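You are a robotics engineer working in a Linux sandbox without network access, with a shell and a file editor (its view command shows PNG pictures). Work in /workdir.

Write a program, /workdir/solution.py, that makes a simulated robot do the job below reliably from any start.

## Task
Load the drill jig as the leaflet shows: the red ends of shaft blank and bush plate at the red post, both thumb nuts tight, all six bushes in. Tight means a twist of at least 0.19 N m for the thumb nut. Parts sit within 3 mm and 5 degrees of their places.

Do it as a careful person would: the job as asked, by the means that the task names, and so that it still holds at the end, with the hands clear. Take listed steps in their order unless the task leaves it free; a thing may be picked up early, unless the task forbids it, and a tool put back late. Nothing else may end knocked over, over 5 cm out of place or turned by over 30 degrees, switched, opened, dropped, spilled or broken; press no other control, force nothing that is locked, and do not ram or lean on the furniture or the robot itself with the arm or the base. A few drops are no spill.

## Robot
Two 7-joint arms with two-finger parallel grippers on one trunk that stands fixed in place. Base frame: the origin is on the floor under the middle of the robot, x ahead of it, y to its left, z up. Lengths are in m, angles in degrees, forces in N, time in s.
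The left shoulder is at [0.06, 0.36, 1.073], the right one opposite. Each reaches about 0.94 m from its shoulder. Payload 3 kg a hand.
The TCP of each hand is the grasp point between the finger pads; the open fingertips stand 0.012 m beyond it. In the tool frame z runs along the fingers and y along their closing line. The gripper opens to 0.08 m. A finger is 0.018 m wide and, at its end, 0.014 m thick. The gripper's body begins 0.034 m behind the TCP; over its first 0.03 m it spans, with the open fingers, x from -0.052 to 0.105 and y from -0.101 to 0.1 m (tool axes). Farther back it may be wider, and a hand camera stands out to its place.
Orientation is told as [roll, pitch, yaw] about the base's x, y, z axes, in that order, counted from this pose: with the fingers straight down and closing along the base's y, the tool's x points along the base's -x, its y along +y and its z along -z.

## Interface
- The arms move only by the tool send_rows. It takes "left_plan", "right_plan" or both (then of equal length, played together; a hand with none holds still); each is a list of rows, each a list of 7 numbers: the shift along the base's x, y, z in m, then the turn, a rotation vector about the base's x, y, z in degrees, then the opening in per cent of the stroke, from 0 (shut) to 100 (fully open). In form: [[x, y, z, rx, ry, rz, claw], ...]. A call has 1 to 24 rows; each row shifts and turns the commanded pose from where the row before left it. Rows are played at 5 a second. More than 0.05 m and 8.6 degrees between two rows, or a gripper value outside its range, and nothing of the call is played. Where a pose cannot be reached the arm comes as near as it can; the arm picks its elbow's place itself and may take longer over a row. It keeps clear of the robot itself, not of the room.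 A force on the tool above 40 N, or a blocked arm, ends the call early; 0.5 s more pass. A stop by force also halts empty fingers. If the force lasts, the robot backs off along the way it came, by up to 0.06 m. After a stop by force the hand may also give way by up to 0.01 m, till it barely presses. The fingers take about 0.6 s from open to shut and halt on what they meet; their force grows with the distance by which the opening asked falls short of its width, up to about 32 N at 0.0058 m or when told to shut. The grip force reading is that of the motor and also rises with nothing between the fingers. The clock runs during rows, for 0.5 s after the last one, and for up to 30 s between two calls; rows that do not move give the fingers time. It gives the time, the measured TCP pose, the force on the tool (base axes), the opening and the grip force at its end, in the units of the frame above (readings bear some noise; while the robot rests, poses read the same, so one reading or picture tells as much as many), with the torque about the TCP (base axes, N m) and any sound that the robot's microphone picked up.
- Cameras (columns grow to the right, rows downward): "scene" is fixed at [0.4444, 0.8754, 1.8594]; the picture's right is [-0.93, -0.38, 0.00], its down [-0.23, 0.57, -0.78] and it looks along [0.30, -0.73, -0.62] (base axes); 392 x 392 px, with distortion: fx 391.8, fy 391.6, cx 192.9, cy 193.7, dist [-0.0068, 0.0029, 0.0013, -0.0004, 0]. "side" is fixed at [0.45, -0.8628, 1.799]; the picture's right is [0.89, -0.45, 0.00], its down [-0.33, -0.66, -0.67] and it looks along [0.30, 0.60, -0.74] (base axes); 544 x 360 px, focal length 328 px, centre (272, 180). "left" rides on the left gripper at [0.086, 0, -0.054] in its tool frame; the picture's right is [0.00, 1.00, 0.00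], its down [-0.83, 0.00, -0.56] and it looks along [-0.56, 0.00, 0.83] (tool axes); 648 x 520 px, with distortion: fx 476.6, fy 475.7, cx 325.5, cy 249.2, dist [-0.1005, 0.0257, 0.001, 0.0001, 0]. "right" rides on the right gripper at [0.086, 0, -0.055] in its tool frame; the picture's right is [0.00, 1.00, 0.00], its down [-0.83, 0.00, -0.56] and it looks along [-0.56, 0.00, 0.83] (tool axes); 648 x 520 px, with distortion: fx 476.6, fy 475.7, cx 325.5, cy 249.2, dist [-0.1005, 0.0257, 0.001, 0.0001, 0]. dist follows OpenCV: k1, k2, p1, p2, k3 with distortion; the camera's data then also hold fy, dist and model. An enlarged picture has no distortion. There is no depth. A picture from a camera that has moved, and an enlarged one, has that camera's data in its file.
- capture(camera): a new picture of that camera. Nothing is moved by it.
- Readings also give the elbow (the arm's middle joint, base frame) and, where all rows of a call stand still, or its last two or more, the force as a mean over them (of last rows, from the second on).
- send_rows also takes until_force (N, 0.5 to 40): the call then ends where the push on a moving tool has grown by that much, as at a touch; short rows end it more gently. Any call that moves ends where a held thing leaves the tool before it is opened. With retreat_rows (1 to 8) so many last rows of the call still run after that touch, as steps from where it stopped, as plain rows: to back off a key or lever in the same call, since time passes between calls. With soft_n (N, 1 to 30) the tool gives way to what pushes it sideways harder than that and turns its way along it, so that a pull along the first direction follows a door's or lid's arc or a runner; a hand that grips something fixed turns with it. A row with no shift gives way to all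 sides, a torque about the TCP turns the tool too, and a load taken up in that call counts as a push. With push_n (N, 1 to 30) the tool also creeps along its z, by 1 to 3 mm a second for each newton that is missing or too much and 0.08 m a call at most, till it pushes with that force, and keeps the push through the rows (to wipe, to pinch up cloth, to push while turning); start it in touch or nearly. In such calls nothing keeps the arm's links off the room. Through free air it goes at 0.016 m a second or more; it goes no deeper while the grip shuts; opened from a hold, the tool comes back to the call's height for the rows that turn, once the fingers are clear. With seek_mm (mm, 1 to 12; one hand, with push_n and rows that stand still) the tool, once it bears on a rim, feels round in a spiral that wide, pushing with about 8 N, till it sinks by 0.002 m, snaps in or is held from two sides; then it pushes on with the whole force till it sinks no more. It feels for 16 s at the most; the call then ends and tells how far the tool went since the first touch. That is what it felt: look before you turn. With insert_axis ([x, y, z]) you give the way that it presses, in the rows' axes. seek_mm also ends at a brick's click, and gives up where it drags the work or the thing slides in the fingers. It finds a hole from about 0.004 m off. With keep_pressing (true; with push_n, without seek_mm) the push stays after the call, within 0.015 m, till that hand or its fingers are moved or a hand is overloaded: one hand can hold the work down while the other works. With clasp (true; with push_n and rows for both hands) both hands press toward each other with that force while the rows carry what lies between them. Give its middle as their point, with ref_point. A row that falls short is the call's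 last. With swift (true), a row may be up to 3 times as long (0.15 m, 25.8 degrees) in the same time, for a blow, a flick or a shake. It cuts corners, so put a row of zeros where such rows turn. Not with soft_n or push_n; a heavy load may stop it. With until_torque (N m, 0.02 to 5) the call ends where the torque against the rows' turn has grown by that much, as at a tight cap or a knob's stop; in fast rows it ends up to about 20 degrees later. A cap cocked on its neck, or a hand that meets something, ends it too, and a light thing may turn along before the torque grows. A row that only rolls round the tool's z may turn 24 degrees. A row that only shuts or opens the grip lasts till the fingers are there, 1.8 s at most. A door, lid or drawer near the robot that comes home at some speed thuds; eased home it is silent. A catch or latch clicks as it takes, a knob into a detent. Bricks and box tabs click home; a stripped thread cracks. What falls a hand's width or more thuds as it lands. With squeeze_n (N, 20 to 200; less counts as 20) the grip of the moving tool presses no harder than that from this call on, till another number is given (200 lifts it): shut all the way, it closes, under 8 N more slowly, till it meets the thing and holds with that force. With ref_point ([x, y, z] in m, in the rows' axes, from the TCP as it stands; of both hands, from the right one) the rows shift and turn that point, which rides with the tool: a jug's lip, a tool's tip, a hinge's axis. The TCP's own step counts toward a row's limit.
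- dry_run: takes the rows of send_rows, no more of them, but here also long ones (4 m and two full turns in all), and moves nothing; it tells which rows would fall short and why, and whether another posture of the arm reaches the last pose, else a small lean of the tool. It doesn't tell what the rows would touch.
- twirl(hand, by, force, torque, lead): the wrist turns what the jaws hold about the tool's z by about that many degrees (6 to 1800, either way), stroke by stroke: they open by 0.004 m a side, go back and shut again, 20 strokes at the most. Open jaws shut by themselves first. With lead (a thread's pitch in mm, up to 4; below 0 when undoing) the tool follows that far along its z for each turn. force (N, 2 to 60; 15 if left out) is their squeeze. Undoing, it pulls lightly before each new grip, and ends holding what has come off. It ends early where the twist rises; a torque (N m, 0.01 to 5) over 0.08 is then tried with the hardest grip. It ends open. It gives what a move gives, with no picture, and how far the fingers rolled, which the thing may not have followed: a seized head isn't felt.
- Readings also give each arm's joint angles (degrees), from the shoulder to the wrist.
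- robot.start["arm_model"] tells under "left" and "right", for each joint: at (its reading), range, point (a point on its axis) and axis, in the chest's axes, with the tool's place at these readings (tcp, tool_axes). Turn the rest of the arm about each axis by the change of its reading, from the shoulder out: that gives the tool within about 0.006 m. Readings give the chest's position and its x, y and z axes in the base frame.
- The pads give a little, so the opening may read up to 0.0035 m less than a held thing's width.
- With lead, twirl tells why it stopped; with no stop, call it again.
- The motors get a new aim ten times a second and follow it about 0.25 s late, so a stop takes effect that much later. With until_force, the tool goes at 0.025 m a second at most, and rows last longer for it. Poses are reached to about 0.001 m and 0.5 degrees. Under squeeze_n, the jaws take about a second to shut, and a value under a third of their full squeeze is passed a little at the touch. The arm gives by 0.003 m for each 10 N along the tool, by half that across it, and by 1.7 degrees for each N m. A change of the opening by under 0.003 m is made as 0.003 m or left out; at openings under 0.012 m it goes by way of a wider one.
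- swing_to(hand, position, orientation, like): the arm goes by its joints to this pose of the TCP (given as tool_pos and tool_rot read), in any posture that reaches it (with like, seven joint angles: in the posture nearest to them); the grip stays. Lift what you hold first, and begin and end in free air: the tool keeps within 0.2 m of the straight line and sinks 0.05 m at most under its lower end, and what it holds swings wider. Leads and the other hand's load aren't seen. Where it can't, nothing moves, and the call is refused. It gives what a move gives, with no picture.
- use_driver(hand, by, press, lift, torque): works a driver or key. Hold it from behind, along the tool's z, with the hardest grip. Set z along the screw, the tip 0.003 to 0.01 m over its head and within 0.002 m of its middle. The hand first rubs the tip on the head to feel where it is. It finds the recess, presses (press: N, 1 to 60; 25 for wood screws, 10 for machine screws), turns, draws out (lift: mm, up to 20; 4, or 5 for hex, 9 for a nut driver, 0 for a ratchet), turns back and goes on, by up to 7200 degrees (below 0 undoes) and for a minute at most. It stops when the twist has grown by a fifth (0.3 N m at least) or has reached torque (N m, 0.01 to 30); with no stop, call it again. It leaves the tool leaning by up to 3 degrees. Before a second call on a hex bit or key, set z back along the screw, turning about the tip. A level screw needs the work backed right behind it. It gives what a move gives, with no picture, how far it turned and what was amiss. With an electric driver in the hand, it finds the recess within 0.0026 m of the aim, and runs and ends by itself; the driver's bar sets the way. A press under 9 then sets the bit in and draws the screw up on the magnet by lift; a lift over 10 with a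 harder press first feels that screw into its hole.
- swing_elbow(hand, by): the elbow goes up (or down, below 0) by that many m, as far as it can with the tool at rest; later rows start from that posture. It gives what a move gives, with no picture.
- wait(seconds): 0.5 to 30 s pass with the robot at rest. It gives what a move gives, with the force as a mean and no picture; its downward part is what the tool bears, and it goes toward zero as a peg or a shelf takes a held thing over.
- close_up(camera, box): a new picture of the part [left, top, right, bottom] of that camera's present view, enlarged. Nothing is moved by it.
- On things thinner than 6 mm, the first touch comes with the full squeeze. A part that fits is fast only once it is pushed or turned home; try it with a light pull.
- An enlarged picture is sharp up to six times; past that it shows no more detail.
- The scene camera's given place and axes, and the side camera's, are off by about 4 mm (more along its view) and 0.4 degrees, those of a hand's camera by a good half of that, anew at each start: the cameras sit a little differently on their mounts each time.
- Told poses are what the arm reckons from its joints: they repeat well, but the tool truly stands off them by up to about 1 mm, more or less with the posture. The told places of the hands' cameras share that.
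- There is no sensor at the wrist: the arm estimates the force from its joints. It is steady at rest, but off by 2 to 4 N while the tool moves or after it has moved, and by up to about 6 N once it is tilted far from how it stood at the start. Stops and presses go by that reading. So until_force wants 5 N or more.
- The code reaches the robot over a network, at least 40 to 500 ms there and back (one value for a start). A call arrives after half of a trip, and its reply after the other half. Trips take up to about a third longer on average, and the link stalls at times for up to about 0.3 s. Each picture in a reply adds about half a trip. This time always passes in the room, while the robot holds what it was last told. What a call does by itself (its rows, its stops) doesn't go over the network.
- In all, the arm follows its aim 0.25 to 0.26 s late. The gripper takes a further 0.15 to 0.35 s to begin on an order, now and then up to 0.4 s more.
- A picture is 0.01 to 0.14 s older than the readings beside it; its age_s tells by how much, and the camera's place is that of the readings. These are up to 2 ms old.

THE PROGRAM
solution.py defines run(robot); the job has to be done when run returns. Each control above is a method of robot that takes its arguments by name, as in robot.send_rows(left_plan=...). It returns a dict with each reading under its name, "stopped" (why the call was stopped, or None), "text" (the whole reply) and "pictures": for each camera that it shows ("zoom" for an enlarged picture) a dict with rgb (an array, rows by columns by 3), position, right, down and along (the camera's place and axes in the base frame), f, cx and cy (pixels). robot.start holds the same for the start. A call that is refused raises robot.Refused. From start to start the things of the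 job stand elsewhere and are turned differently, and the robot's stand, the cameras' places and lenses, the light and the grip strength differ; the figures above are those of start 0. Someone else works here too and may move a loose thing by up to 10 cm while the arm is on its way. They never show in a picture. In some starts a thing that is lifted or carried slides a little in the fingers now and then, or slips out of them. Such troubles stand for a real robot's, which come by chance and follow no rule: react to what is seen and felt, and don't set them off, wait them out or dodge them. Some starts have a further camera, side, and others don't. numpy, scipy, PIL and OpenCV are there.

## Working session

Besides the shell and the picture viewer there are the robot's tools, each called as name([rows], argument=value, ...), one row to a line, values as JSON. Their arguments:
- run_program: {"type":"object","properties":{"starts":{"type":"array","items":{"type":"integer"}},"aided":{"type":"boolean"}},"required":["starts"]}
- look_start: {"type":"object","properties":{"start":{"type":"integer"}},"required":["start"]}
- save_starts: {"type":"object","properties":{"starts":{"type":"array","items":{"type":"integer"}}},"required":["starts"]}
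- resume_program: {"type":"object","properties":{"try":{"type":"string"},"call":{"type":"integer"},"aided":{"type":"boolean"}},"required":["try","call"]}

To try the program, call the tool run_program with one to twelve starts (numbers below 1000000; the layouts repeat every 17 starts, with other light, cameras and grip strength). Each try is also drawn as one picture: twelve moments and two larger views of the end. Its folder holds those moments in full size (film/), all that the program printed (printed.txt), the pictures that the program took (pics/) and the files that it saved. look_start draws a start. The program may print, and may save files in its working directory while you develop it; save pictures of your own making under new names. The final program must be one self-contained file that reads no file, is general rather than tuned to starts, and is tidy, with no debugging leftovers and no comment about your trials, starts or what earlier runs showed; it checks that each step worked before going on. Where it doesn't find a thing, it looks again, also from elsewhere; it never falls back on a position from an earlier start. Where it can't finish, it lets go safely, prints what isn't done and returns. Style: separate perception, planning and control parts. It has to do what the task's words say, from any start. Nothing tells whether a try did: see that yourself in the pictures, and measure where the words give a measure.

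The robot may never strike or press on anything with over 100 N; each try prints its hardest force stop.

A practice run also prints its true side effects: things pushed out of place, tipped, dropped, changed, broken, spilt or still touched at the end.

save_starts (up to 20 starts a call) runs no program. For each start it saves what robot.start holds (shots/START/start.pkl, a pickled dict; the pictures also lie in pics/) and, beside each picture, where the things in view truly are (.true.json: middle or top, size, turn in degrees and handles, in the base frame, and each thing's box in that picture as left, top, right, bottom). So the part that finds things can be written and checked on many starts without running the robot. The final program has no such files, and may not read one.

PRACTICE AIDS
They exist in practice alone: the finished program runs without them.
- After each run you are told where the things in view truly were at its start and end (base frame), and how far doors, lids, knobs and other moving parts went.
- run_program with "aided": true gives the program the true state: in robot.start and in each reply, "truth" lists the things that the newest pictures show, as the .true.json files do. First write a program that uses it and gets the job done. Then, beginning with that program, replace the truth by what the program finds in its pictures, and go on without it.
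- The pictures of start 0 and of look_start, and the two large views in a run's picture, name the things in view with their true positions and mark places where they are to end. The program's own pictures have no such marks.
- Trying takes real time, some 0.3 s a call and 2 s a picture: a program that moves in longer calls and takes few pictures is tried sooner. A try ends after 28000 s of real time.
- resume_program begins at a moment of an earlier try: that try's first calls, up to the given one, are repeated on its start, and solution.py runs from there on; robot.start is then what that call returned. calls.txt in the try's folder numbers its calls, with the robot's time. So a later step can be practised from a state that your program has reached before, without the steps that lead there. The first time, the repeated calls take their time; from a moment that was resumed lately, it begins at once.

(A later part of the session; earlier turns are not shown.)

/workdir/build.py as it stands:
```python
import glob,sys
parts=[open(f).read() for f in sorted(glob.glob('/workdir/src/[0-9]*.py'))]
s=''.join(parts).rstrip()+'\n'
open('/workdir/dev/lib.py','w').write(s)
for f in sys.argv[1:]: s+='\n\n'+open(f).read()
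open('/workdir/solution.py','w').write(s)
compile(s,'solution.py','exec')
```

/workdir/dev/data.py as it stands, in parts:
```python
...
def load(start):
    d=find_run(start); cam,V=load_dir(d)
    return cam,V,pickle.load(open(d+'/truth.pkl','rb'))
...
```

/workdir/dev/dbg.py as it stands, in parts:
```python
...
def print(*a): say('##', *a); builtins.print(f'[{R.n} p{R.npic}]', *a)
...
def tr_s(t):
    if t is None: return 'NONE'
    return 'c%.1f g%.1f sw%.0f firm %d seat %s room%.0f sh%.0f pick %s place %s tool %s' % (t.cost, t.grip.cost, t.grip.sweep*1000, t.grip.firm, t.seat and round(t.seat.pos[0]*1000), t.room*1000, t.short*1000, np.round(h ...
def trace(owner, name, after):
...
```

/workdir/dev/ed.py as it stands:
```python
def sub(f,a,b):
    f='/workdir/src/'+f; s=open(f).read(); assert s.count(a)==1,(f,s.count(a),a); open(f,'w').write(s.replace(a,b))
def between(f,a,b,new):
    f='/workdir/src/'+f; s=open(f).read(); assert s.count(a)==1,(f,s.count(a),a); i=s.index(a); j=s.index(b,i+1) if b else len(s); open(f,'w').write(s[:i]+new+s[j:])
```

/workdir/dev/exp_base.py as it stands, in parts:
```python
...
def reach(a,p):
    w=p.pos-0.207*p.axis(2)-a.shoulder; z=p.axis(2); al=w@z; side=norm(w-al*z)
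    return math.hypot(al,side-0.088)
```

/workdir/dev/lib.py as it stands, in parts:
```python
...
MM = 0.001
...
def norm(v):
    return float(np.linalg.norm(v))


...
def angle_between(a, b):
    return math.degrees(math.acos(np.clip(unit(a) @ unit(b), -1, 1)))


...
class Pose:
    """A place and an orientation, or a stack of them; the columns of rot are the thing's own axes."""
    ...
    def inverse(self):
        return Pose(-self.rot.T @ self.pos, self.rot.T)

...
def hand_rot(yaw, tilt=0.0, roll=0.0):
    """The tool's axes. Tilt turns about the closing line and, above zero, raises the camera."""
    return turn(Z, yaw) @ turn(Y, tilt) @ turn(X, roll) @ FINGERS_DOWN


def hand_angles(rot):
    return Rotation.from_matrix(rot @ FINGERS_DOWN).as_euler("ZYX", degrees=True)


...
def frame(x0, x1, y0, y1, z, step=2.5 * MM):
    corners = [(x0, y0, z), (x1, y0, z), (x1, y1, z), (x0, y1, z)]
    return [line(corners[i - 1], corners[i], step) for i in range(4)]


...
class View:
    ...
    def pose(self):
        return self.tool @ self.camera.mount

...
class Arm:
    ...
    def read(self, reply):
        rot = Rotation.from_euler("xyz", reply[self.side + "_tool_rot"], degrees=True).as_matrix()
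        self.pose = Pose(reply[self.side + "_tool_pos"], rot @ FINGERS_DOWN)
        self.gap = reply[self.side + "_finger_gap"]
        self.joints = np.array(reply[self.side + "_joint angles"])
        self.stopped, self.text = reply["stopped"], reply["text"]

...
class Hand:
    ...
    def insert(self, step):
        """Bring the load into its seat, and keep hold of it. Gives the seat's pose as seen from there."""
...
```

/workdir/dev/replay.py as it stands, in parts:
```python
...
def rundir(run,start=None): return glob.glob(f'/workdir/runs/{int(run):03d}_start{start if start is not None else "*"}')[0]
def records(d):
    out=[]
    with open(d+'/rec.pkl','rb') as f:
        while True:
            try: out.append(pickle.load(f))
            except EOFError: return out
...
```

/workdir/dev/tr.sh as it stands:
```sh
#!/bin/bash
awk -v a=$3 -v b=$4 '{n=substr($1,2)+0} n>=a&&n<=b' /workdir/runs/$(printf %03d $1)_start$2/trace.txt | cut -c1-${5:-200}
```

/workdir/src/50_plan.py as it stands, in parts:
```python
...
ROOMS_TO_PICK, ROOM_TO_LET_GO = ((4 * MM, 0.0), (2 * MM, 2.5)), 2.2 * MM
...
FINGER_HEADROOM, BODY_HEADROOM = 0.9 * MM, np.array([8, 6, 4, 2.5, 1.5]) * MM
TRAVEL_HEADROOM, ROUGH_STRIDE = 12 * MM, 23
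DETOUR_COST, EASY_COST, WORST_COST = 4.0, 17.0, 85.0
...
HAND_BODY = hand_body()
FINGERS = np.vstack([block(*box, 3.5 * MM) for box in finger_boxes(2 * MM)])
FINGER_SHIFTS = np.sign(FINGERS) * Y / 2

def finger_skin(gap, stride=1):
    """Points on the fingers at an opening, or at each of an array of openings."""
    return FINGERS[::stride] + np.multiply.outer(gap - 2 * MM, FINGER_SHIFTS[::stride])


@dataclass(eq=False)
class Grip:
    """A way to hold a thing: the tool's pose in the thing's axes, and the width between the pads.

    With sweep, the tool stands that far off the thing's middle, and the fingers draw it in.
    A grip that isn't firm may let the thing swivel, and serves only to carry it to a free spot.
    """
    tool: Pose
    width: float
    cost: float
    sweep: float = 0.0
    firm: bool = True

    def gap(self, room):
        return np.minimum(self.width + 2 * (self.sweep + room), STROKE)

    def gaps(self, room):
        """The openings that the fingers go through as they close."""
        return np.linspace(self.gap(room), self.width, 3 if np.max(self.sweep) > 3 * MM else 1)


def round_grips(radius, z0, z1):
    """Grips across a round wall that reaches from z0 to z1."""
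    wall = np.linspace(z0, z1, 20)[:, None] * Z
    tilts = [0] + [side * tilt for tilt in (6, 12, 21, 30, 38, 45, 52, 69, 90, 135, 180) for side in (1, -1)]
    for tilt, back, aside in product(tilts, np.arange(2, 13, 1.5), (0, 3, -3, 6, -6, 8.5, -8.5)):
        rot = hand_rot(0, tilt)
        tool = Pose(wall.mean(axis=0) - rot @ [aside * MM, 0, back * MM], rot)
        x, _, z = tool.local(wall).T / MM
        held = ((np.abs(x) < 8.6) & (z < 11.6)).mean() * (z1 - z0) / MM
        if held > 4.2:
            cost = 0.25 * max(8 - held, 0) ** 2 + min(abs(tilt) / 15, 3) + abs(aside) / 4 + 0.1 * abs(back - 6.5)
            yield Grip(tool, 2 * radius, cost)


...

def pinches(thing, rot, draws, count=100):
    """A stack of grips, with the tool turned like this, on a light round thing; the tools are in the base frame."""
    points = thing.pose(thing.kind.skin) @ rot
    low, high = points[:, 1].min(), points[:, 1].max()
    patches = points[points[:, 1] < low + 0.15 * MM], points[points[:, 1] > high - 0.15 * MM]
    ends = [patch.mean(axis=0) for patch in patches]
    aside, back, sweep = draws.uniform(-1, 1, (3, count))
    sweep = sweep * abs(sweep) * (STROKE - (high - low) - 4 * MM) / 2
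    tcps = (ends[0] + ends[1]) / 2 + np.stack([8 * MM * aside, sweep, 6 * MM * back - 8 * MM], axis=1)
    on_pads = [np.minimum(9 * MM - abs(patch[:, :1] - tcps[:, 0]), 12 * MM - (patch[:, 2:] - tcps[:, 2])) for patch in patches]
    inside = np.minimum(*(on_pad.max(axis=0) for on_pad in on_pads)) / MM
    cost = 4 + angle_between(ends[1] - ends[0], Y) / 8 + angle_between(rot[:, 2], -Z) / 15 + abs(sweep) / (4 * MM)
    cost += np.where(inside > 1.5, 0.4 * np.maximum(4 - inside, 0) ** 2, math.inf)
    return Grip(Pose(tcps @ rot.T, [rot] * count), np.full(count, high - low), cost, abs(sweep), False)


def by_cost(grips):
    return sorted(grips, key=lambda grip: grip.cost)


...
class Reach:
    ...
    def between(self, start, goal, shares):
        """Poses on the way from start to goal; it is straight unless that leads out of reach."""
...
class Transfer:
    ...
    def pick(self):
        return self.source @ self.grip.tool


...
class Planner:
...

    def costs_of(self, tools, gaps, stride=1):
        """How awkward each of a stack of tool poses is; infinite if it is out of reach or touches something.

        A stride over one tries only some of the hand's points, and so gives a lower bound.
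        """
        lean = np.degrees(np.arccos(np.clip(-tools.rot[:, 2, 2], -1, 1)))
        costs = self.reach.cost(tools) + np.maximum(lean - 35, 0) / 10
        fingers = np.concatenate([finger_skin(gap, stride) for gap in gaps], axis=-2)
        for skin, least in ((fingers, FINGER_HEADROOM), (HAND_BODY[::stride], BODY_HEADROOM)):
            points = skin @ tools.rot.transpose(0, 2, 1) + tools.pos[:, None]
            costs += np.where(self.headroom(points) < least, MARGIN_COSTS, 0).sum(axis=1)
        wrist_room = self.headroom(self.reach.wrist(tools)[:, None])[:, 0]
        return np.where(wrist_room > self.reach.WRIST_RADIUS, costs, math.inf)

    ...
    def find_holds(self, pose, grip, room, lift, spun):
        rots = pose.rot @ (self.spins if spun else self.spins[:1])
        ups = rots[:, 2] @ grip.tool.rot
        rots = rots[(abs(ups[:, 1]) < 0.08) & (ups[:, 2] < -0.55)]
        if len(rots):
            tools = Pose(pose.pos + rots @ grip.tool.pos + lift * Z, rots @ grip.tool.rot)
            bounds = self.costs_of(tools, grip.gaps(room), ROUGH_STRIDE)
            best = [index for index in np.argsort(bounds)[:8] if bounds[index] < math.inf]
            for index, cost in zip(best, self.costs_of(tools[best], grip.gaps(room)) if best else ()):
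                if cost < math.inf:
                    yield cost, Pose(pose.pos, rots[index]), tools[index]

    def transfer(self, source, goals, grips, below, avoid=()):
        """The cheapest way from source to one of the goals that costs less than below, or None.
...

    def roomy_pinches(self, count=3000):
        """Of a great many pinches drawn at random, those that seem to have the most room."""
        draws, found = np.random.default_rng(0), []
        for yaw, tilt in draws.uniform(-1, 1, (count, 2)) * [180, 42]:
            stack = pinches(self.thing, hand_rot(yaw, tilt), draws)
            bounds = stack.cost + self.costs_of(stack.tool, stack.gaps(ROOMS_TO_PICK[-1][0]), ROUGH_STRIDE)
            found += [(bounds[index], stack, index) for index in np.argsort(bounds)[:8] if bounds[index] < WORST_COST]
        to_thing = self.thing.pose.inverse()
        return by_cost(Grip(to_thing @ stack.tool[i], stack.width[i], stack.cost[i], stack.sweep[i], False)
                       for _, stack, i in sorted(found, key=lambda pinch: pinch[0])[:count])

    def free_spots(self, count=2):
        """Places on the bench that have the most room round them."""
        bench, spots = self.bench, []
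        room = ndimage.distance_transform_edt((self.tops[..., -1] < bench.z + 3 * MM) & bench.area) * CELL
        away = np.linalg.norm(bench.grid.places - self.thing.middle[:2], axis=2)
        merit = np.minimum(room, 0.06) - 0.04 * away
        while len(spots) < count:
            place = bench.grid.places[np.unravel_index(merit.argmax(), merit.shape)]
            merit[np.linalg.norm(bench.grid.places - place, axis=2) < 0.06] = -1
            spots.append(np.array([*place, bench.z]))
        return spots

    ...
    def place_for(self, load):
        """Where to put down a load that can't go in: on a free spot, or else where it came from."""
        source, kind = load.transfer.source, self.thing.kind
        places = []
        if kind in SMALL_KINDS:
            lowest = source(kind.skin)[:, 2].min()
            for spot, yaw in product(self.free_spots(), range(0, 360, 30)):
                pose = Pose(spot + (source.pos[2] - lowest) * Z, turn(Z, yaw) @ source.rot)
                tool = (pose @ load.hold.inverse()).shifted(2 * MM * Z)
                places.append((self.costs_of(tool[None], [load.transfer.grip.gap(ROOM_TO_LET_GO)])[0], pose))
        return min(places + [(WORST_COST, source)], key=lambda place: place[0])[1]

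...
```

View /workdir/dev/t.png

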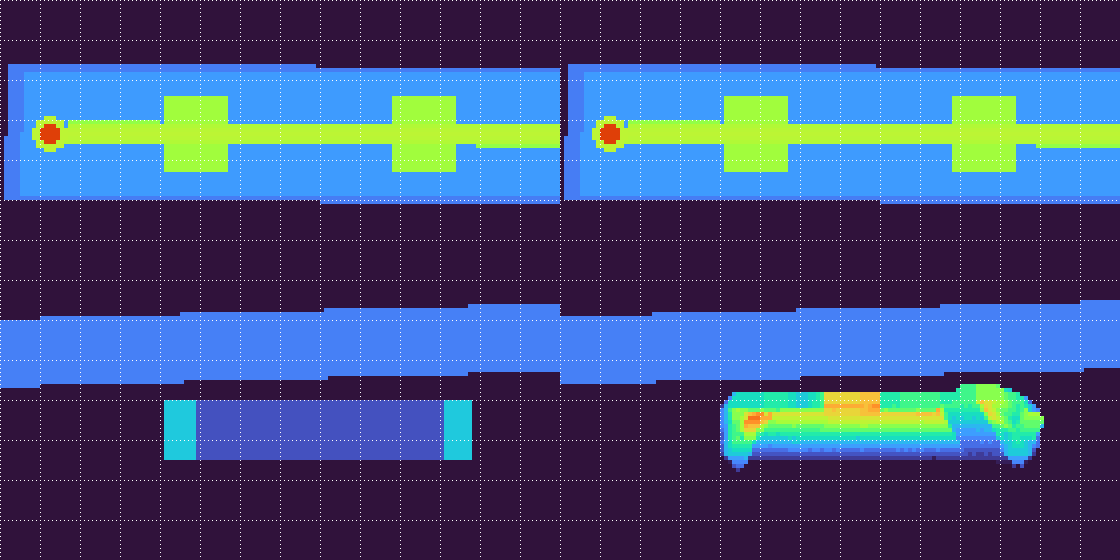

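```bash
cd /workdir/dev; cat > jumps.py <<'EOF'
import sys,glob,numpy as np
from replay import *
np.set_printoptions(precision=0,suppress=True)
for d in sorted(sum((glob.glob(f'/workdir/runs/{int(r):03d}_*') for r in sys.argv[1:]),[])):
    try: rec=records(d)
    except Exception as e: print(d,e); continue
    known={}; held_since=None; out=[]; lastgrip=-1; grips=[]
    for i,(n,kw,r) in enumerate(rec):
        if 'right_tool_pos' in r:
            p=np.array(r['right_tool_pos'])
            if p[2]<0.9: grips.append((i,p))
        if not r.get('pictures') or not r.get('truth'): continue
        for t in r['truth']:
            c=t.get('centre') or t.get('top')
            if c is None: continue
            c=np.array(c); L=known.setdefault(t['name'],[])
            if not any(np.linalg.norm(c-o)<0.004 for o in L):
                if i>36 and not any(np.linalg.norm((c-p)[:2])<0.04 for _,p in grips) and c[2]<0.84: out.append(f'{i}:{t["name"]} {c*1000}')
                L.append(c)
    n={k:len(v) for k,v in known.items() if k not in('vee block','drill bush','thumb nut','shaft blank','bush plate') and len(v)>1}
    print(d.split('/')[-1],out,n)
EOF
python3 jumps.py 17 18 19; python3 - <<'EOF'
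import sys; sys.path.insert(0,'/workdir/dev')
from replay import *
r=records(rundir(19,1))
print(r[0][2]['truth'][:30])
EOF
```

```text
017_start0 ['332:right bench drawer [593.  70. 652.]'] {}
017_start2 [] {}
017_start6 [] {}
017_start7 [] {}
018_start1 [] {}
018_start3 ['80:right bench drawer [643.  20. 652.]', '89:roller stand cord [1159. -460.  821.]'] {}
018_start4 [] {}
018_start5 [] {}
018_start6 [] {}
018_start7 [] {}
018_start8 ['65:crate for good shafts [930. 180. 837.]'] {}
019_start1 [] {}
019_start13 ['67:crate for good shafts [930. 180. 837.]', '576:drill bush [ 543. -204.  810.]'] {}
019_start14 ['37:roller stand cord [1109. -460.  821.]', '67:crate for good shafts [930. 180. 837.]', '120:right bench drawer [593.  20. 652.]', '145:digital scale tare button [1004. -195.  819.]', '177:bush plate [ 518. -360.  806.]'] {}
019_start15 ['302:right bench drawer [593.  20. 652.]'] {}
019_start3 ['85:right bench drawer [643.  20. 652.]'] {}
019_start4 [] {}
019_start7 ['153:right bench drawer [643.  70. 652.]'] {}
019_start8 ['69:crate for good shafts [930. 180. 837.]', '282:right bench drawer [593.  20. 652.]'] {}
[{'name': 'vee block', 'centre': [0.664, -0.514, 0.815], 'size': [0.03, 0.036, 0.03], 'yaw': -128.0, 'tilt': 0, 'foot_top_z': [0.8, 0.83]}, {'name': 'vee block', 'centre': [0.766, -0.529, 0.815], 'size': [0.03, 0.036, 0.03], 'yaw': -3.0, 'tilt': 0, 'foot_top_z': [0.8, 0.83]}, {'name': 'shaft blank', 'centre': [0.574, -0.28, 0.819], 'size': [0.25, 0.01, 0.01], 'yaw': 90.0, 'tilt': 0, 'foot_top_z': [0.814, 0.824]}, {'name': 'bush plate', 'centre': [0.63, -0.269, 0.806], 'size': [0.298, 0.032, 0.012], 'yaw': 92.0, 'tilt': 0, 'foot_top_z': [0.8, 0.812]}, {'name': 'drill bush', 'centre': [0.67, 0.003, 0.81], 'size': [0.016, 0.016, 0.02], 'yaw': 127.0, 'tilt':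 0, 'foot_top_z': [0.8, 0.82]}, {'name': 'drill bush', 'centre': [0.608, -0.04, 0.81], 'size': [0.016, 0.016, 0.02], 'yaw': -65.0, 'tilt': 0, 'foot_top_z': [0.8, 0.82]}, {'name': 'drill bush', 'centre': [0.689, -0.107, 0.807], 'size': [0.016, 0.016, 0.02], 'yaw': 98.0, 'tilt': 69, 'foot_top_z': [0.795, 0.819]}, {'name': 'drill bush', 'centre': [0.761, -0.093, 0.81], 'size': [0.016, 0.016, 0.02], 'yaw': 46.0, 'tilt': 0, 'foot_top_z': [0.8, 0.82]}, {'name': 'drill bush', 'centre': [0.781, 0.015, 0.81], 'size': [0.016, 0.016, 0.02], 'yaw': 13.0, 'tilt': 0, 'foot_top_z': [0.8, 0.82]}, {'name': 'drill bush', 'centre': [0.775, -0.041, 0.81], 'size': [0.016, 0.016, 0.02], 'yaw': -138.0, 'tilt': 0, 'foot_top_z': [0.8, 0.82]}, {'name': 'thumb nut', 'centre': [0.541, -0.022, 0.807], 'size': [0.026, 0.026, 0.014], 'yaw': 35.0, 'tilt': 0, 'foot_top_z': [0.8, 0.814]}, {'name': 'thumb nut', 'centre': [0.54, -0.498, 0.807], 'size': [0.026, 0.026, 0.014], 'yaw': 178.0, 'tilt': 0, 'foot_top_z': [0.8, 0.814]}, {'name': 'green plug', 'centre': [0.563, 0.071, 0.806], 'size': [0.013, 0.013, 0.046], 'yaw': -180.0, 'tilt': 90, 'foot_top_z': [0.799, 0.814]}, {'name': 'red plug', 'centre': [0.594, 0.076, 0.806], 'size': [0.013, 0.013, 0.046], 'yaw': 0.0, 'tilt': 90, 'foot_top_z': [0.799, 0.814]}, {'name': 'blue plug', 'centre': [0.621, 0.071, 0.806], 'size': [0.013, 0.013, 0.046], 'yaw': -180.0, 'tilt': 90, 'foot_top_z': [0.799, 0.814]}, {'name': 'yellow plug', 'centre': [0.65, 0.076, 0.806], 'size': [0.013, 0.013, 0.046], 'yaw': -180.0, 'tilt': 90, 'foot_top_z': [0.799, 0.814]}]
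```

```bash
cd /workdir/dev; ./tr.sh 19 1 0 2000 210 | grep -n -E "twirl|twist|prove|##|PLAN thumb" | head -40; cat calls.py
```

```text
24:[115 p43 266s] ## vee block: the vee block slipped out of the fingers
27:[127 p48 295s] ## vee block: the vee block is no longer there
36:[165 p58 365s] ## vee block: the vee block doesn't sit in its place
55:[225 p70 482s] ## bush plate: the bush plate slipped out of the fingers
65:[254 p76 536s] PLAN thumb nut [ 539.6 -497.5  808.1] up 1.00 s0.90 err [-0.4  0.5  1.1] tilt 0 yaw 178.0 :: c0.5 g0.0 sw0 firm 1 seat 134 room4 sh8 pick [60.  0.] place [60.  0.] tool [ 0.  13.5]
72:[271 p79 634s] twirl {'hand': 'right', 'by': 1500, 'force': 40, 'torque': 0.3, 'lead': 1.25} fingers rolled: 1090.0 | strokes: 7 z 876.7
73:[274 p79 700s] twirl {'hand': 'right', 'by': 1500, 'force': 40, 'torque': 0.3, 'lead': 1.25} fingers rolled: 900.0 | strokes: 6 z 875.5
74:[276 p79 736s] twirl {'hand': 'right', 'by': 1500, 'force': 40, 'torque': 0.3, 'lead': 1.25} fingers rolled: 184.0 | strokes: 4 | stopped: the twist at the wrist rose to the torque asked for z 875.7
75:[284 p79 751s] twist (-100, 5) {} -> -99 gap 24.8 
77:[292 p79 765s] twist (-24, 2) {'until_torque': 0.25} -> -1 gap 24.4 
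79:[299 p79 774s] twist (-24, 2) {'until_torque': 0.25} -> -1 gap 24.4 
80:[300 p79 776s] prove_tight True 
82:[303 p80 780s] PLAN thumb nut [540.5 -21.5 808. ] up 1.00 s0.92 err [-0.5  0.5  1. ] tilt 0 yaw 35.0 :: c0.5 g0.0 sw0 firm 1 seat -134 room4 sh8 pick [70.  0.] place [70.  0.] tool [ 0.  13.5]
89:[324 p83 884s] twirl {'hand': 'right', 'by': 1500, 'force': 40, 'torque': 0.3, 'lead': 1.25} fingers rolled: 1070.0 | strokes: 7 z 876.4
90:[329 p83 952s] twirl {'hand': 'right', 'by': 1500, 'force': 40, 'torque': 0.3, 'lead': 1.25} fingers rolled: 900.0 | strokes: 6 z 875.5
91:[333 p83 990s] twirl {'hand': 'right', 'by': 1500, 'force': 40, 'torque': 0.3, 'lead': 1.25} fingers rolled: 208.0 | strokes: 4 | stopped: the twist at the wrist rose to the torque asked for z 876.2
92:[337 p83 1001s] twist (-100, 5) {} -> -100 gap 24.4 
94:[342 p83 1011s] twist (-24, 2) {'until_torque': 0.25} -> -2 gap 24.8 
96:[350 p83 1024s] twist (-24, 2) {'until_torque': 0.25} -> -13 gap 24.2 
97:[351 p83 1026s] prove_tight False 
98:[352 p83 1038s] twirl {'hand': 'right', 'by': 1500, 'force': 40, 'torque': 0.3, 'lead': 1.25} fingers rolled: 1.0 | strokes: 2 | stopped: the twist at the wrist rose to the torque asked for z 876.4
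99:[357 p83 1050s] twist (-100, 5) {} -> -100 gap 24.4 
101:[365 p83 1066s] twist (-24, 2) {'until_torque': 0.25} -> -14 gap 24.2 
103:[370 p83 1075s] twist (-24, 2) {'until_torque': 0.25} -> -16 gap 24.2 
104:[371 p83 1076s] prove_tight False 
105:[372 p83 1089s] twirl {'hand': 'right', 'by': 1500, 'force': 40, 'torque': 0.3, 'lead': 1.25} fingers rolled: 1.0 | strokes: 2 | stopped: the twist at the wrist rose to the torque asked for z 877.1
106:[376 p83 1099s] twist (-100, 5) {} -> -100 gap 24.4 
108:[384 p83 1116s] twist (-24, 2) {'until_torque': 0.25} -> -19 gap 24.4 
110:[390 p83 1126s] twist (-24, 2) {'until_torque': 0.25} -> -4 gap 24.6 
111:[391 p83 1127s] prove_tight False 
112:[392 p83 1140s] twirl {'hand': 'right', 'by': 1500, 'force': 40, 'torque': 0.3, 'lead': 1.25} fingers rolled: 2.0 | strokes: 2 | stopped: the twist at the wrist rose to the torque asked for z 876.9
113:[400 p83 1155s] twist (-100, 5) {} -> -100 gap 24.6 
115:[408 p83 1172s] twist (-24, 2) {'until_torque': 0.25} -> -18 gap 24.2 
117:[416 p83 1186s] twist (-24, 2) {'until_torque': 0.25} -> -20 gap 24.4 
118:[417 p83 1188s] prove_tight False 
120:[422 p84 1194s] ## thumb nut: the nut isn't tight
131:[497 p115 1378s] ## thumb nut: the hand has no room at the thumb nut
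133:[502 p117 1396s] ## thumb nut: the hand has no room at the thumb nut
135:[507 p119 1415s] ## thumb nut: the hand has no room at the thumb nut
148:[614 p169 1643s] ## thumb nut: no thumb nut is to be seen
from replay import *
from lib import *
np.set_printoptions(precision=1,suppress=True,linewidth=170)
rec=records(rundir(sys.argv[1],sys.argv[2])); a,b=int(sys.argv[3]),int(sys.argv[4])
for i,(n,kw,d) in list(enumerate(rec))[a:b+1]:
    if 'right_tool_pos' in d:
        rot=Rotation.from_euler('xyz',d['right_tool_rot'],degrees=True).as_matrix()@FINGERS_DOWN
        p=np.array(kw.get('right_plan',[[0]*7]))
        ex=' | '.join(l for l in d['text'].split('\n') if l and not l.startswith(('left_','right_','t:','chest','right joints','truth')))[:int(sys.argv[5]) if len(sys.argv)>5 else 150]
        print(i,n[:5],len(p),p[:,:3].sum(0)*1000,'->',np.array(d['right_tool_pos'])*1000,hand_angles(rot),'F',np.array(d['right_contact_force']),'g%.1f'%(d['right_finger_gap']*1000),np.round(d['right_joint angles']).astype(int),ex)
    else: print(i,n)
```

```bash
cd /workdir/dev; python3 calls.py 19 1 268 300 60 | cut -c1-190; ./tr.sh 19 14 150 230 200 | grep -v -E "correction|is_seated True|insert off"
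```

```text
268 send_ 2 [ 0.1  0.4 -0.4] -> [ 722.3 -413.   885.5] [60.1  0.4 -0.1] F [ 0.6 -1.3  0.6] g25.1 [ -5  33   0 100  -1  47 -64] 
269 send_ 8 [ 0.   0.  -9.5] -> [ 722.3 -413.1  881.7] [60.1  0.4 -0.1] F [ 0.8 -1.1  0.9] g25.1 [ -5  33   0 100  -1  47 -64] stopped in row 6 (right hand): the force on the tool changed
270 send_ 3 [0. 0. 0.] -> [ 721.7 -414.2  878. ] [59.8 -0.2  0. ] F [ 3.2 -0.8  1.6] g25.1 [ -5  33   1 101   0  46 -64] the right tool went since the first touch: [-0.0008, -0.0011
271 twirl 1 [0 0 0] -> [ 722.  -413.5  876.7] [-130.1   -0.1    1. ] F [0.4 1.  0.3] g39.1 [ 19  36 -26 101  20  47 113] fingers rolled: 1090.0 | strokes: 7
272 send_ 2 [0.2 0.5 0. ] -> [ 722.  -412.9  876.5] [-130.1    0.3   -0.1] F [-0.1  1.6 -0.3] g39.1 [ 18  37 -26 100  21  48 113] 
273 send_ 2 [ 0.2 -0.1  0.1] -> [ 722.2 -413.   876.7] [-130.1   -0.2    0. ] F [ 0.6  2.  -0.1] g39.1 [ 18  37 -26 100  20  48 113] 
274 twirl 1 [0 0 0] -> [ 721.7 -413.8  875.5] [-131.     0.5    0.8] F [ 0.3 -0.4  1.8] g39.1 [ 17  36 -25 101  20  46 114] fingers rolled: 900.0 | strokes: 6
275 send_ 2 [0.5 0.8 0. ] -> [ 722.2 -412.9  875.4] [-131.1   -0.1   -0.2] F [-1.  -0.8  2.1] g39.1 [ 17  36 -25 100  19  48 115] 
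276 twirl 1 [0 0 0] -> [ 722.  -413.8  875.7] [15.6  0.4  0.2] F [-0.6 -0.2 -0.2] g39.1 [ -6  34   2 100  -1  46 -19] fingers rolled: 184.0 | strokes: 4 | stopped: the twist at t
277 send_ 3 [0. 0. 0.] -> [ 722.  -413.8  875.7] [15.6  0.4  0.2] F [-0.4 -0.2 -0.2] g36.1 [ -6  34   2 100  -1  46 -19] 
278 send_ 7 [0.2 0.8 0. ] -> [ 721.9 -413.4  876.1] [40.4  0.   0. ] F [-0.1 -0.4  0.8] g36.1 [-10  34   6 101  -5  46 -42] 
279 send_ 2 [ 0.2  0.3 -0.3] -> [ 722.4 -412.4  874.9] [40.3  0.   0. ] F [ 0.5 -1.1  0.9] g36.1 [-10  34   6 101  -5  46 -42] 
280 send_ 2 [-0.1 -0.4  0.6] -> [ 722.4 -412.5  876.1] [40.3  0.   0. ] F [ 0.5 -1.1  0. ] g36.1 [-10  34   6 101  -5  46 -42] 
281 send_ 2 [-0.1 -0.3 -0.3] -> [ 721.9 -413.4  876. ] [40.3  0.   0. ] F [ 0.9 -0.9  0.3] g36.1 [-10  34   6 101  -5  46 -42] 
282 send_ 2 [ 0.2  0.3 -0.2] -> [ 721.9 -413.4  876. ] [40.3  0.   0. ] F [ 0.9 -0.8  0.2] g36.1 [-10  34   6 101  -5  46 -42] 
283 send_ 3 [0. 0. 0.] -> [ 721.9 -413.7  874.8] [40.5  0.   0. ] F [-1.  -2.6  1.1] g24.6 [-10  34   6 101  -5  46 -42] 
284 send_ 20 [0. 0. 0.] -> [ 721.6 -413.3  876. ] [-58.9  -0.3  -0.1] F [-3.4 -2.7  1.3] g24.8 [  6  34 -12 101   9  46  49] 
285 send_ 3 [0. 0. 0.] -> [ 722.4 -412.9  875.7] [-59.4  -0.1   0.1] F [-0.6 -0.1  0. ] g35.9 [  6  34 -12 101   9  46  49] 
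286 send_ 17 [ 0.6  0.3 -0.3] -> [ 722.4 -413.   875.9] [40.   0.3  0.1] F [ 0.7 -0.4  0.1] g35.9 [-10  34   6 100  -5  46 -42] 
287 send_ 2 [-0.1  0.  -0.1] -> [ 722.3 -413.1  875.9] [40.   0.3  0.1] F [ 0.7 -0.5  0. ] g35.9 [-10  34   6 100  -5  46 -41] 
288 send_ 2 [-0.   0.1 -0.1] -> [ 722.3 -413.3  874.8] [40.5 -0.2  0.2] F [ 0.9 -0.9  0.7] g35.9 [-11  34   7 100  -5  46 -42] 
289 send_ 2 [-0.   0.2  0.6] -> [ 722.2 -413.1  876. ] [40.5 -0.2  0.2] F [ 0.8 -1.1  0.6] g35.9 [-11  34   7 100  -5  46 -42] 
290 send_ 2 [ 0.   0.1 -0.2] -> [ 722.2 -412.9  876. ] [40.5  0.1 -0.4] F [ 0.5 -0.9  0.4] g35.9 [-10  34   6 101  -5  46 -42] 
291 send_ 3 [0. 0. 0.] -> [ 722.3 -413.1  875.9] [40.6  0.1 -0.4] F [ 1.6 -1.7  0.5] g24.4 [-10  34   6 101  -5  46 -42] 
292 send_ 12 [0. 0. 0.] -> [ 722.3 -413.1  875.9] [40.   0.1 -0.4] F [ 0.7 -0.6  1.1] g24.4 [-10  34   6 101  -5  46 -41] stopped in row 2 (right hand): the torque grew by the amount
293 send_ 3 [0. 0. 0.] -> [ 722.3 -413.1  875.9] [40.1  0.2 -0.4] F [ 0.2 -0.2  1.1] g36.3 [-10  34   6 101  -5  46 -41] 
294 send_ 2 [-0.   0.1  0. ] -> [ 722.3 -413.1  875.9] [40.1  0.2 -0.4] F [0.1 0.  1.2] g36.3 [-10  34   6 101  -5  46 -41] 
295 send_ 2 [-0.   0.1  0. ] -> [ 722.3 -412.9  875.7] [40.6 -0.2  0.2] F [0.9 0.3 1.5] g36.3 [-11  34   7 100  -5  46 -42] 
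296 send_ 2 [-0.  -0.1  0.1] -> [ 722.3 -413.   875.8] [40.6 -0.2  0.2] F [0.9 0.2 1.6] g36.3 [-11  34   7 100  -5  46 -42] 
297 send_ 2 [-0.   0.   0.1] -> [ 722.3 -413.   875.7] [40.6  0.3  0.1] F [0.9 0.1 1.7] g36.3 [-10  34   6 100  -5  46 -42] 
298 send_ 3 [0. 0. 0.] -> [ 722.3 -413.2  876.5] [40.3  0.2 -0.3] F [ 0.4 -0.3  3.6] g24.4 [-10  34   6 100  -5  46 -42] 
299 send_ 12 [0. 0. 0.] -> [ 722.2 -413.3  876.5] [39.3  0.3 -0.2] F [ 0.9 -0.9  2.6] g24.4 [-10  34   6 100  -5  46 -41] stopped in row 3 (right hand): the torque grew by the amount
300 send_ 3 [0. 0. 0.] -> [ 722.2 -413.3  876.5] [39.4  0.3 -0.2] F [ 1.5 -0.3  1.6] g36.3 [-10  34   6 100  -5  46 -41] 
[155 p53 420s] PLAN vee block [ 683.2 -545.3  814.9] up 1.00 s0.98 err [ 0.2  0.7 -0.1] tilt 0 yaw 143.0 :: c5.6 g4.5 sw0 firm 1 seat -62 room4 sh0 pick [53.  0.] place [0. 0.] tool [ 0. 32.]
[163 p55 436s] take gap 29.9 hold [-0.1 -0.  32.1] [-90.   0. 180.] joints [-23.1  32.9   7.1 104.3  -5.6  43.2 -65.5] 
[166 p56 444s] fit_held vee block moved [ 0.1  0.3 -0. ] [ 0.  -0.3 -0. ] err [-0.1  1.4  0.1] tilt 0 yaw 90.0 
[175 p57 459s] PLAN shaft blank [ 473.8 -279.9  819.1] up 1.00 s0.66 err [-0.2  0.1  0.1] tilt 0 yaw 90.0 :: c3.7 g2.0 sw0 firm 1 seat 0 room4 sh0 pick [90.  0.] place [-90.   0.] tool [12.   6.5]
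[186 p59 480s] take gap 9.2 hold [11.7 -0.   7.6] [ 180.     0.4 -180. ] joints [ -6.4   4.6  18.4 152.   -4.5  23.7 -74. ] 
[189 p60 489s] fit_held shaft blank moved [ 0.   0.3 -0.2] [-0.   0.6  0.1] err [-0.2 -0.1  0.3] tilt 2 yaw -90.0 
[195 p60 500s] send_rows {'until_force': 7} stopped in row 9 : FORCE;  z 845.4
[198 p61 504s] PLAN bush plate [ 538.  -280.   805.9] up 1.00 s0.76 err [20.  80.  -0.1] tilt 0 yaw -88.0 :: c0.5 g0.0 sw0 firm 1 seat 0 room4 sh0 pick [92.  0.] place [90.  0.] tool [ 0.  14.5]
[205 p64 521s] ## bush plate: the bush plate is no longer there
[210 p66 530s] recognise bush plate guess [ 538.  -280.   805.9] -> None 
```

```bash
cd /workdir/dev; python3 - <<'EOF'
import glob
from replay import *
for d in sorted(glob.glob('/workdir/runs/01[789]_*')):
    rec=records(d)
    f=[r['right_finger_force'] for n,k,r in rec if 'right_finger_force' in r and 0.023<r['right_finger_gap']<0.026]
    tw=[(round(r.get('fingers rolled',-1)), 'T' if 'torque asked' in r['text'] else r['stopped']) for n,k,r in rec if n=='twirl']
    print(d.split('/')[-1], np.round(np.median(f),1) if f else None, tw)
print([k for k in [r for n,k,r in rec if n=='twirl'][-1]])
print([r for n,k,r in rec if n=='twirl'][-1]['text'][-600:])
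EOF
```

```text
017_start0 0.1 [(1040, None), (940, None), (208, 'T'), (1110, None), (900, None), (135, 'T')]
017_start2 0.1 [(1130, None), (900, None), (163, 'T'), (1100, None), (900, None), (234, 'T')]
017_start6 None []
017_start7 None []
018_start1 None []
018_start3 41.2 [(1070, None), (900, None), (209, 'T'), (1070, None), (900, None), (209, 'T')]
018_start4 None []
018_start5 0.1 [(1060, None), (930, None), (184, 'T'), (1070, None), (900, None), (209, 'T')]
018_start6 0.1 [(1100, None), (890, None), (184, 'T'), (1070, None), (890, None), (209, 'T')]
018_start7 None []
018_start8 None []
019_start1 36.9 [(1090, None), (900, None), (184, 'T'), (1070, None), (900, None), (208, 'T'), (1, 'T'), (1, 'T'), (2, 'T')]
019_start13 0.1 [(1040, None), (930, None), (451, 'T'), (1040, None), (900, None), (256, 'T')]
019_start14 0.1 [(1090, None), (900, None), (184, 'T'), (1060, None), (900, None), (209, 'T'), (2, 'T')]
019_start15 44.7 [(1070, None), (900, None), (208, 'T'), (1040, None), (900, None), (234, 'T'), (21, 'T')]
019_start3 41.6 [(1100, None), (900, None), (184, 'T'), (1, 'T'), (17, 'T'), (1070, None), (900, None), (209, 'T')]
019_start4 None []
019_start7 0.1 [(1060, None), (900, None), (209, 'T'), (1060, None), (900, None), (216, 'T')]
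019_start8 0.1 [(1070, None), (900, None), (209, 'T'), (1040, None), (900, None), (234, 'T')]
['stopped', 'text', 't', 'left_tool_pos', 'left_tool_rot', 'left_contact_force', 'left_mean force', 'left_wrist_torque', 'left_finger_gap', 'left_finger_force', 'left_joint angles', 'left_elbow', 'right_tool_pos', 'right_tool_rot', 'right_contact_force', 'right_mean force', 'right_wrist_torque', 'right_finger_gap', 'right_finger_force', 'right_joint angles', 'right_elbow', 'chest position', 'chest axes', 'fingers rolled', 'strokes', 'truth', 'pictures']
6.0, -22.0, 89.9, 8.4]
left_elbow: [-0.092, 0.488, 1.332]
right_tool_pos: [0.6219, -0.1457, 0.8714]
right_tool_rot: [-0.3, 0.2, 62.5]
right_contact_force: [-0.1, -0.8, 0.8]
right_mean force: [-0.18, -0.69, 0.82]
right_wrist_torque: [0.16, -0.24, 0.05]
right_finger_gap: 0.0386
right_finger_force: 0.0
right_joint angles: [14.8, 25.0, 6.2, 116.2, -4.7, 39.0, -38.4]
right_elbow: [0.259, -0.2981, 1.325]
chest position: [0.0002, -0.0001, 1.073]
chest axes: [[1.0, 0.0, 0.0], [0.0, 1.0, 0.0], [0.0, 0.0, 1.0]]
fingers rolled: 234.0
strokes: 4
stopped: the twist at the wrist rose to the torque asked for
```

```bash
cd /workdir/dev; python3 - <<'EOF'
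import glob
from replay import *
for d in sorted(glob.glob('/workdir/runs/01[789]_*')):
    rec=records(d)
    f=[r['right_finger_force'] for n,k,r in rec if 'right_finger_force' in r and 0.005<r['right_finger_gap']<0.037 and r['right_finger_force']>5]
    tq=[round(r['right_wrist_torque'][2],2) for n,k,r in rec if n=='send_rows' and len(k.get('right_plan',[]))==20 and abs(k['right_plan'][0][5]+5)<.01]
    st=[(round(k['right_plan'][0][5]),round(r['right_wrist_torque'][2],2)) for n,k,r in rec if n=='send_rows' and 'until_torque' in k]
    print(d.split('/')[-1], np.round(np.percentile(f,[10,50,90]),1) if f else None, tq, [s[1] for s in st])
EOF
```

```text
017_start0 [31.6 32.  32.3] [0.16, -0.02] [-0.36, -0.34, -0.27, -0.5]
017_start2 [26.7 27.  27.3] [0.27, 0.31] [-0.04, -0.13, -0.15, -0.01]
017_start6 [38.6 39.  39.3] [] []
017_start7 None [] []
018_start1 None [] []
018_start3 [41.6 42.  42.5] [0.17, 0.62] [-0.03, 0.1, -0.13, 0.05]
018_start4 None [] []
018_start5 [43.6 43.9 44.3] [0.35, 0.74] [0.04, -0.12, 0.01, -0.14]
018_start6 [38.7 39.  39.3] [0.44, 0.21] [-0.17, -0.23, 0.0, -0.14]
018_start7 None [] []
018_start8 None [] []
019_start1 [36.7 37.  37.4] [0.28, 0.2, 0.14, 0.07, 0.18] [-0.01, 0.09, -0.15, -0.14, -0.12, 0.28, 0.16, -0.15, -0.11, -0.07]
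019_start13 [22.6 23.  23.3] [0.37, 0.44] [0.07, 0.0, 0.26, 0.21]
019_start14 [41.7 42.  42.4] [0.33, 0.02, 0.06] [-0.12, -0.3, -0.02, -0.37, -0.2, -0.25]
019_start15 [44.6 45.  45.3] [0.15, 0.21, 0.18] [-0.25, -0.48, 0.35, -0.18, 0.0, -0.17]
019_start3 [41.7 42.  42.4] [0.3, 0.19, 0.25, 0.58] [-0.15, -0.12, -0.05, -0.05, -0.03, -0.21, 0.06, -0.16]
019_start4 [30.6 30.9 31.3] [] []
019_start7 [31.6 32.  32.4] [0.27, 0.09] [-0.22, 0.06, 0.19, -0.12]
019_start8 [34.6 35.  35.4] [0.23, 0.45] [-0.04, 0.06, 0.1, -0.03]
```

```bash
cd /workdir; cp -r src src_v19; cd dev; python3 - <<'EOF'
from ed import *
f='50_plan.py'
between(f,'def finger_skin(','def round_grips(','''def finger_skin(gap, stride=1):
    """Points on the fingers at an opening."""
    return FINGERS[::stride] + (gap - 2 * MM) * FINGER_SHIFTS[::stride]


@dataclass(eq=False)
class Grip:
    """A way to hold a thing: the tool's pose in the thing's axes, and the width between the pads.

    A grip that isn't firm may let the thing swivel, and serves only to carry it to a free spot.
    """
    tool: Pose
    width: float
    cost: float
    firm: bool = True

    def gap(self, room):
        return self.width + 2 * room


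''')
between(f,'def pinches(','def by_cost(','''def pinches(thing, rot, draws, count=40):
    """A stack of grips on a light thing, with the tool turned like this; the tools are in the base frame."""
    points = thing.pose(thing.kind.skin) @ rot
    low, high = points[:, 1].min(), points[:, 1].max()
    patches = points[points[:, 1] < low + 0.15 * MM], points[points[:, 1] > high - 0.15 * MM]
    ends = [patch.mean(axis=0) for patch in patches]
    tcps = (ends[0] + ends[1]) / 2 + draws.uniform((-8, 0, -14), (8, 0, -2), (count, 3)) * MM
    on_pads = [np.minimum(9 * MM - abs(patch[:, :1] - tcps[:, 0]), 12 * MM - (patch[:, 2:] - tcps[:, 2]))
               for patch in patches]
    inside = np.minimum(*(on_pad.max(axis=0) for on_pad in on_pads)) / MM
    cost = 4 + angle_between(ends[1] - ends[0], Y) / 8 + angle_between(rot[:, 2], -Z) / 15
    cost += np.where(inside > 1.5, 0.4 * np.maximum(4 - inside, 0) ** 2, math.inf)
    return Grip(Pose(tcps @ rot.T, [rot] * count), high - low, cost, firm=False)


''')
sub(f,'def costs_of(self, tools, gaps, stride=1):','def costs_of(self, tools, gap, stride=1):')
sub(f,'''        costs = self.reach.cost(tools) + np.maximum(lean - 35, 0) / 10
        fingers = np.concatenate([finger_skin(gap, stride) for gap in gaps], axis=-2)
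        for skin, least in ((fingers, FINGER_HEADROOM), (HAND_BODY[::stride], BODY_HEADROOM)):''',
'''        costs = self.reach.cost(tools) + np.maximum(lean - 35, 0) / 10 + 5 * abs(tools.rot[:, 2, 1])
        for skin, least in ((finger_skin(gap, stride), FINGER_HEADROOM), (HAND_BODY[::stride], BODY_HEADROOM)):''')
sub(f,'rots = rots[(abs(ups[:, 1]) < 0.08) & (ups[:, 2] < -0.55)]','rots = rots[(abs(ups[:, 1]) < (0.08 if grip.firm else 0.55)) & (ups[:, 2] < -0.55)]')
sub(f,'self.costs_of(tools, grip.gaps(room), ROUGH_STRIDE)','self.costs_of(tools, grip.gap(room), ROUGH_STRIDE)')
sub(f,'self.costs_of(tools[best], grip.gaps(room))','self.costs_of(tools[best], grip.gap(room))')
between(f,'    def roomy_pinches(','    def free_spots(','''    def roomy_pinches(self, count=4000):
        """Of a great many pinches drawn at random, those that seem to have the most room."""
        draws, found = np.random.default_rng(0), []
        for yaw, tilt, roll in draws.uniform(-1, 1, (count, 3)):
            stack = pinches(self.thing, hand_rot(180 * yaw, 42 * tilt, 30 * roll * abs(roll)), draws)
            bounds = stack.cost + self.costs_of(stack.tool, stack.gap(ROOMS_TO_PICK[-1][0]), ROUGH_STRIDE)
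            found += [(bounds[index], stack, index) for index in np.argsort(bounds)[:5] if bounds[index] < WORST_COST]
        to_thing = self.thing.pose.inverse()
        return by_cost(Grip(to_thing @ stack.tool[index], stack.width, stack.cost[index], firm=False)
                       for _, stack, index in sorted(found, key=lambda pinch: pinch[0])[:count])

''')
sub(f,'self.costs_of(tool[None], [load.transfer.grip.gap(ROOM_TO_LET_GO)])[0]','self.costs_of(tool[None], load.transfer.grip.gap(ROOM_TO_LET_GO))[0]')
import re
for g in ('p2.py','dbg.py'):
    s=open(g).read()
    s=s.replace("c%.1f g%.1f sw%.0f","c%.1f g%.1f").replace("t.grip.sweep*1000,","").replace(" t.grip.sweep*1000,","")
    s=s.replace("np.round(hand_angles(t.pick.rot))[:2]","np.round(hand_angles(t.pick.rot))").replace("np.round(hand_angles((t.target@t.grip.tool).rot))[:2]","np.round(hand_angles((t.target@t.grip.tool).rot))")
    open(g,'w').write(s)
EOF
cd ..; python3 build.py dev/dbg.py; cd dev; ls bench*.pkl | wc -l; (timeout 570 python3 p2.py 17 0 1 2 3 4 5 6 7 8 > a.txt &  timeout 570 python3 p2.py 17 13 15 9 10 11 12 14 16 > b.txt; wait); cat a.txt b.txt
```

```text
17
0  drill bush  at [ 75. 127.] up 1.0 c12.2 g5.6 seat None room4 sh0 pick [ -3. -15.  -1.] place [ -3. -15.  -1.] 8s
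0  drill bush  at [-92. 126.] up 1.0 c0.5 g0.2 seat 72 room4 sh0 pick [0. 0. 0.] place [-10.   0.   0.] 0s
1 EARLY drill bush  at [-32. 174.] up 0.4 c16.7 g7.9 seat None room4 sh0 pick [-90.  -1.   6.] place [139.   2.  -3.] 48s
3 EARLY drill bush  at [ 30. 175.] up 0.0 c45.7 g7.0 seat None room4 sh0 pick [-150.   13.    6.] place [ 7. 13.  6.] 54s
3  vee block   at [61. 12.] up 1.0 c21.9 g10.7 seat 54 room2 sh0 pick [ 64. -15.   0.] place [  0. -15.   0.] 1s
3  drill bush  at [ 24. 246.] up 0.0 c19.9 g6.0 seat None room4 sh0 pick [14.  2.  0.] place [138.   2.   0.] 27s
3  drill bush  at [-94. 128.] up 0.0 c12.6 g5.5 seat -21 room4 sh4 pick [120.  38.   0.] place [ 10. -52.  -0.] 1s
4 EARLY drill bush  at [-49. 168.] up 0.4 c16.0 g6.6 seat None room4 sh0 pick [101.   5.  -2.] place [106.   5.  -2.] 52s
4  vee block   at [  74. -137.] up 1.0 c22.5 g7.4 seat 54 room2 sh0 pick [38. -5.  0.] place [-0. -5. -0.] 1s
4  drill bush  at [-80. 274.] up 0.0 c12.5 g3.9 seat None room4 sh0 pick [91. 21.  0.] place [150.   0.   0.] 22s
4  drill bush  at [-92. 128.] up 0.4 c7.5 g3.1 seat -75 room4 sh4 pick [-30. -31.   0.] place [-40.  38.   0.] 2s
5  drill bush  at [ 47. 321.] up 1.0 c13.0 g5.5 seat None room4 sh0 pick [168.   2.   1.] place [108.   2.   1.] 8s
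5  drill bush  at [-22. 310.] up 1.0 c1.2 g0.2 seat -48 room4 sh0 pick [110.   0.   0.] place [90.  0.  0.] 0s
8 EARLY drill bush  at [ 10. 172.] up 1.0 c10.0 g6.3 seat None room4 sh0 pick [26. -1. -0.] place [-144.   -1.   -0.] 15s
13 EARLY drill bush  at [ 18. 203.] up 0.4 c11.2 g6.6 seat None room4 sh0 pick [13. -2. -1.] place [-77.  -2.  -1.] 42s
13  drill bush  at [ 38. 340.] up 1.0 c17.7 g7.2 seat None room4 sh0 pick [-40.  -0.  17.] place [40. -0. 17.] 9s
13  drill bush  at [-24. 310.] up 1.0 c0.9 g0.9 seat 33 room4 sh0 pick [110.   0.   0.] place [100.   0.   0.] 0s
15  drill bush  at [ 39. 333.] up 1.0 c18.7 g10.5 seat None room4 sh0 pick [-13.  17.  20.] place [-153.   17.   20.] 8s
15  drill bush  at [-24. 310.] up 1.0 c0.5 g0.2 seat 72 room4 sh0 pick [50.  0.  0.] place [60.  0.  0.] 0s
12  drill bush  at [  8. 233.] up 1.0 c5.0 g4.3 seat None room4 sh0 pick [-43.   0.   0.] place [-43.   0.   0.] 9s
12  drill bush  at [-94. 128.] up 1.0 c0.8 g0.2 seat -21 room4 sh0 pick [130.   0.   0.] place [100.   0.   0.] 0s
14 EARLY drill bush  at [-89. 165.] up 0.0 c12.2 g5.1 seat None room4 sh0 pick [93.  0.  0.] place [90. 21.  0.] 53s
14  drill bush  at [  0. 175.] up 0.0 c62.7 g7.6 seat None room2 sh0 pick [99.  6. -7.] place [129.   4.   3.] 27s
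14  drill bush  at [-94. 128.] up 0.0 c11.7 g5.5 seat -75 room4 sh4 pick [120.  38.   0.] place [ 50. -52.   0.] 1s
16  drill bush  at [ 33. 321.] up 1.0 c11.5 g3.9 seat None room4 sh0 pick [-140.   38.    0.] place [180.  38.   0.] 2s
16  drill bush  at [-96. 128.] up 1.0 c0.2 g0.2 seat -75 room4 sh0 pick [-40.   0.   0.] place [-40.   0.   0.] 0s
```

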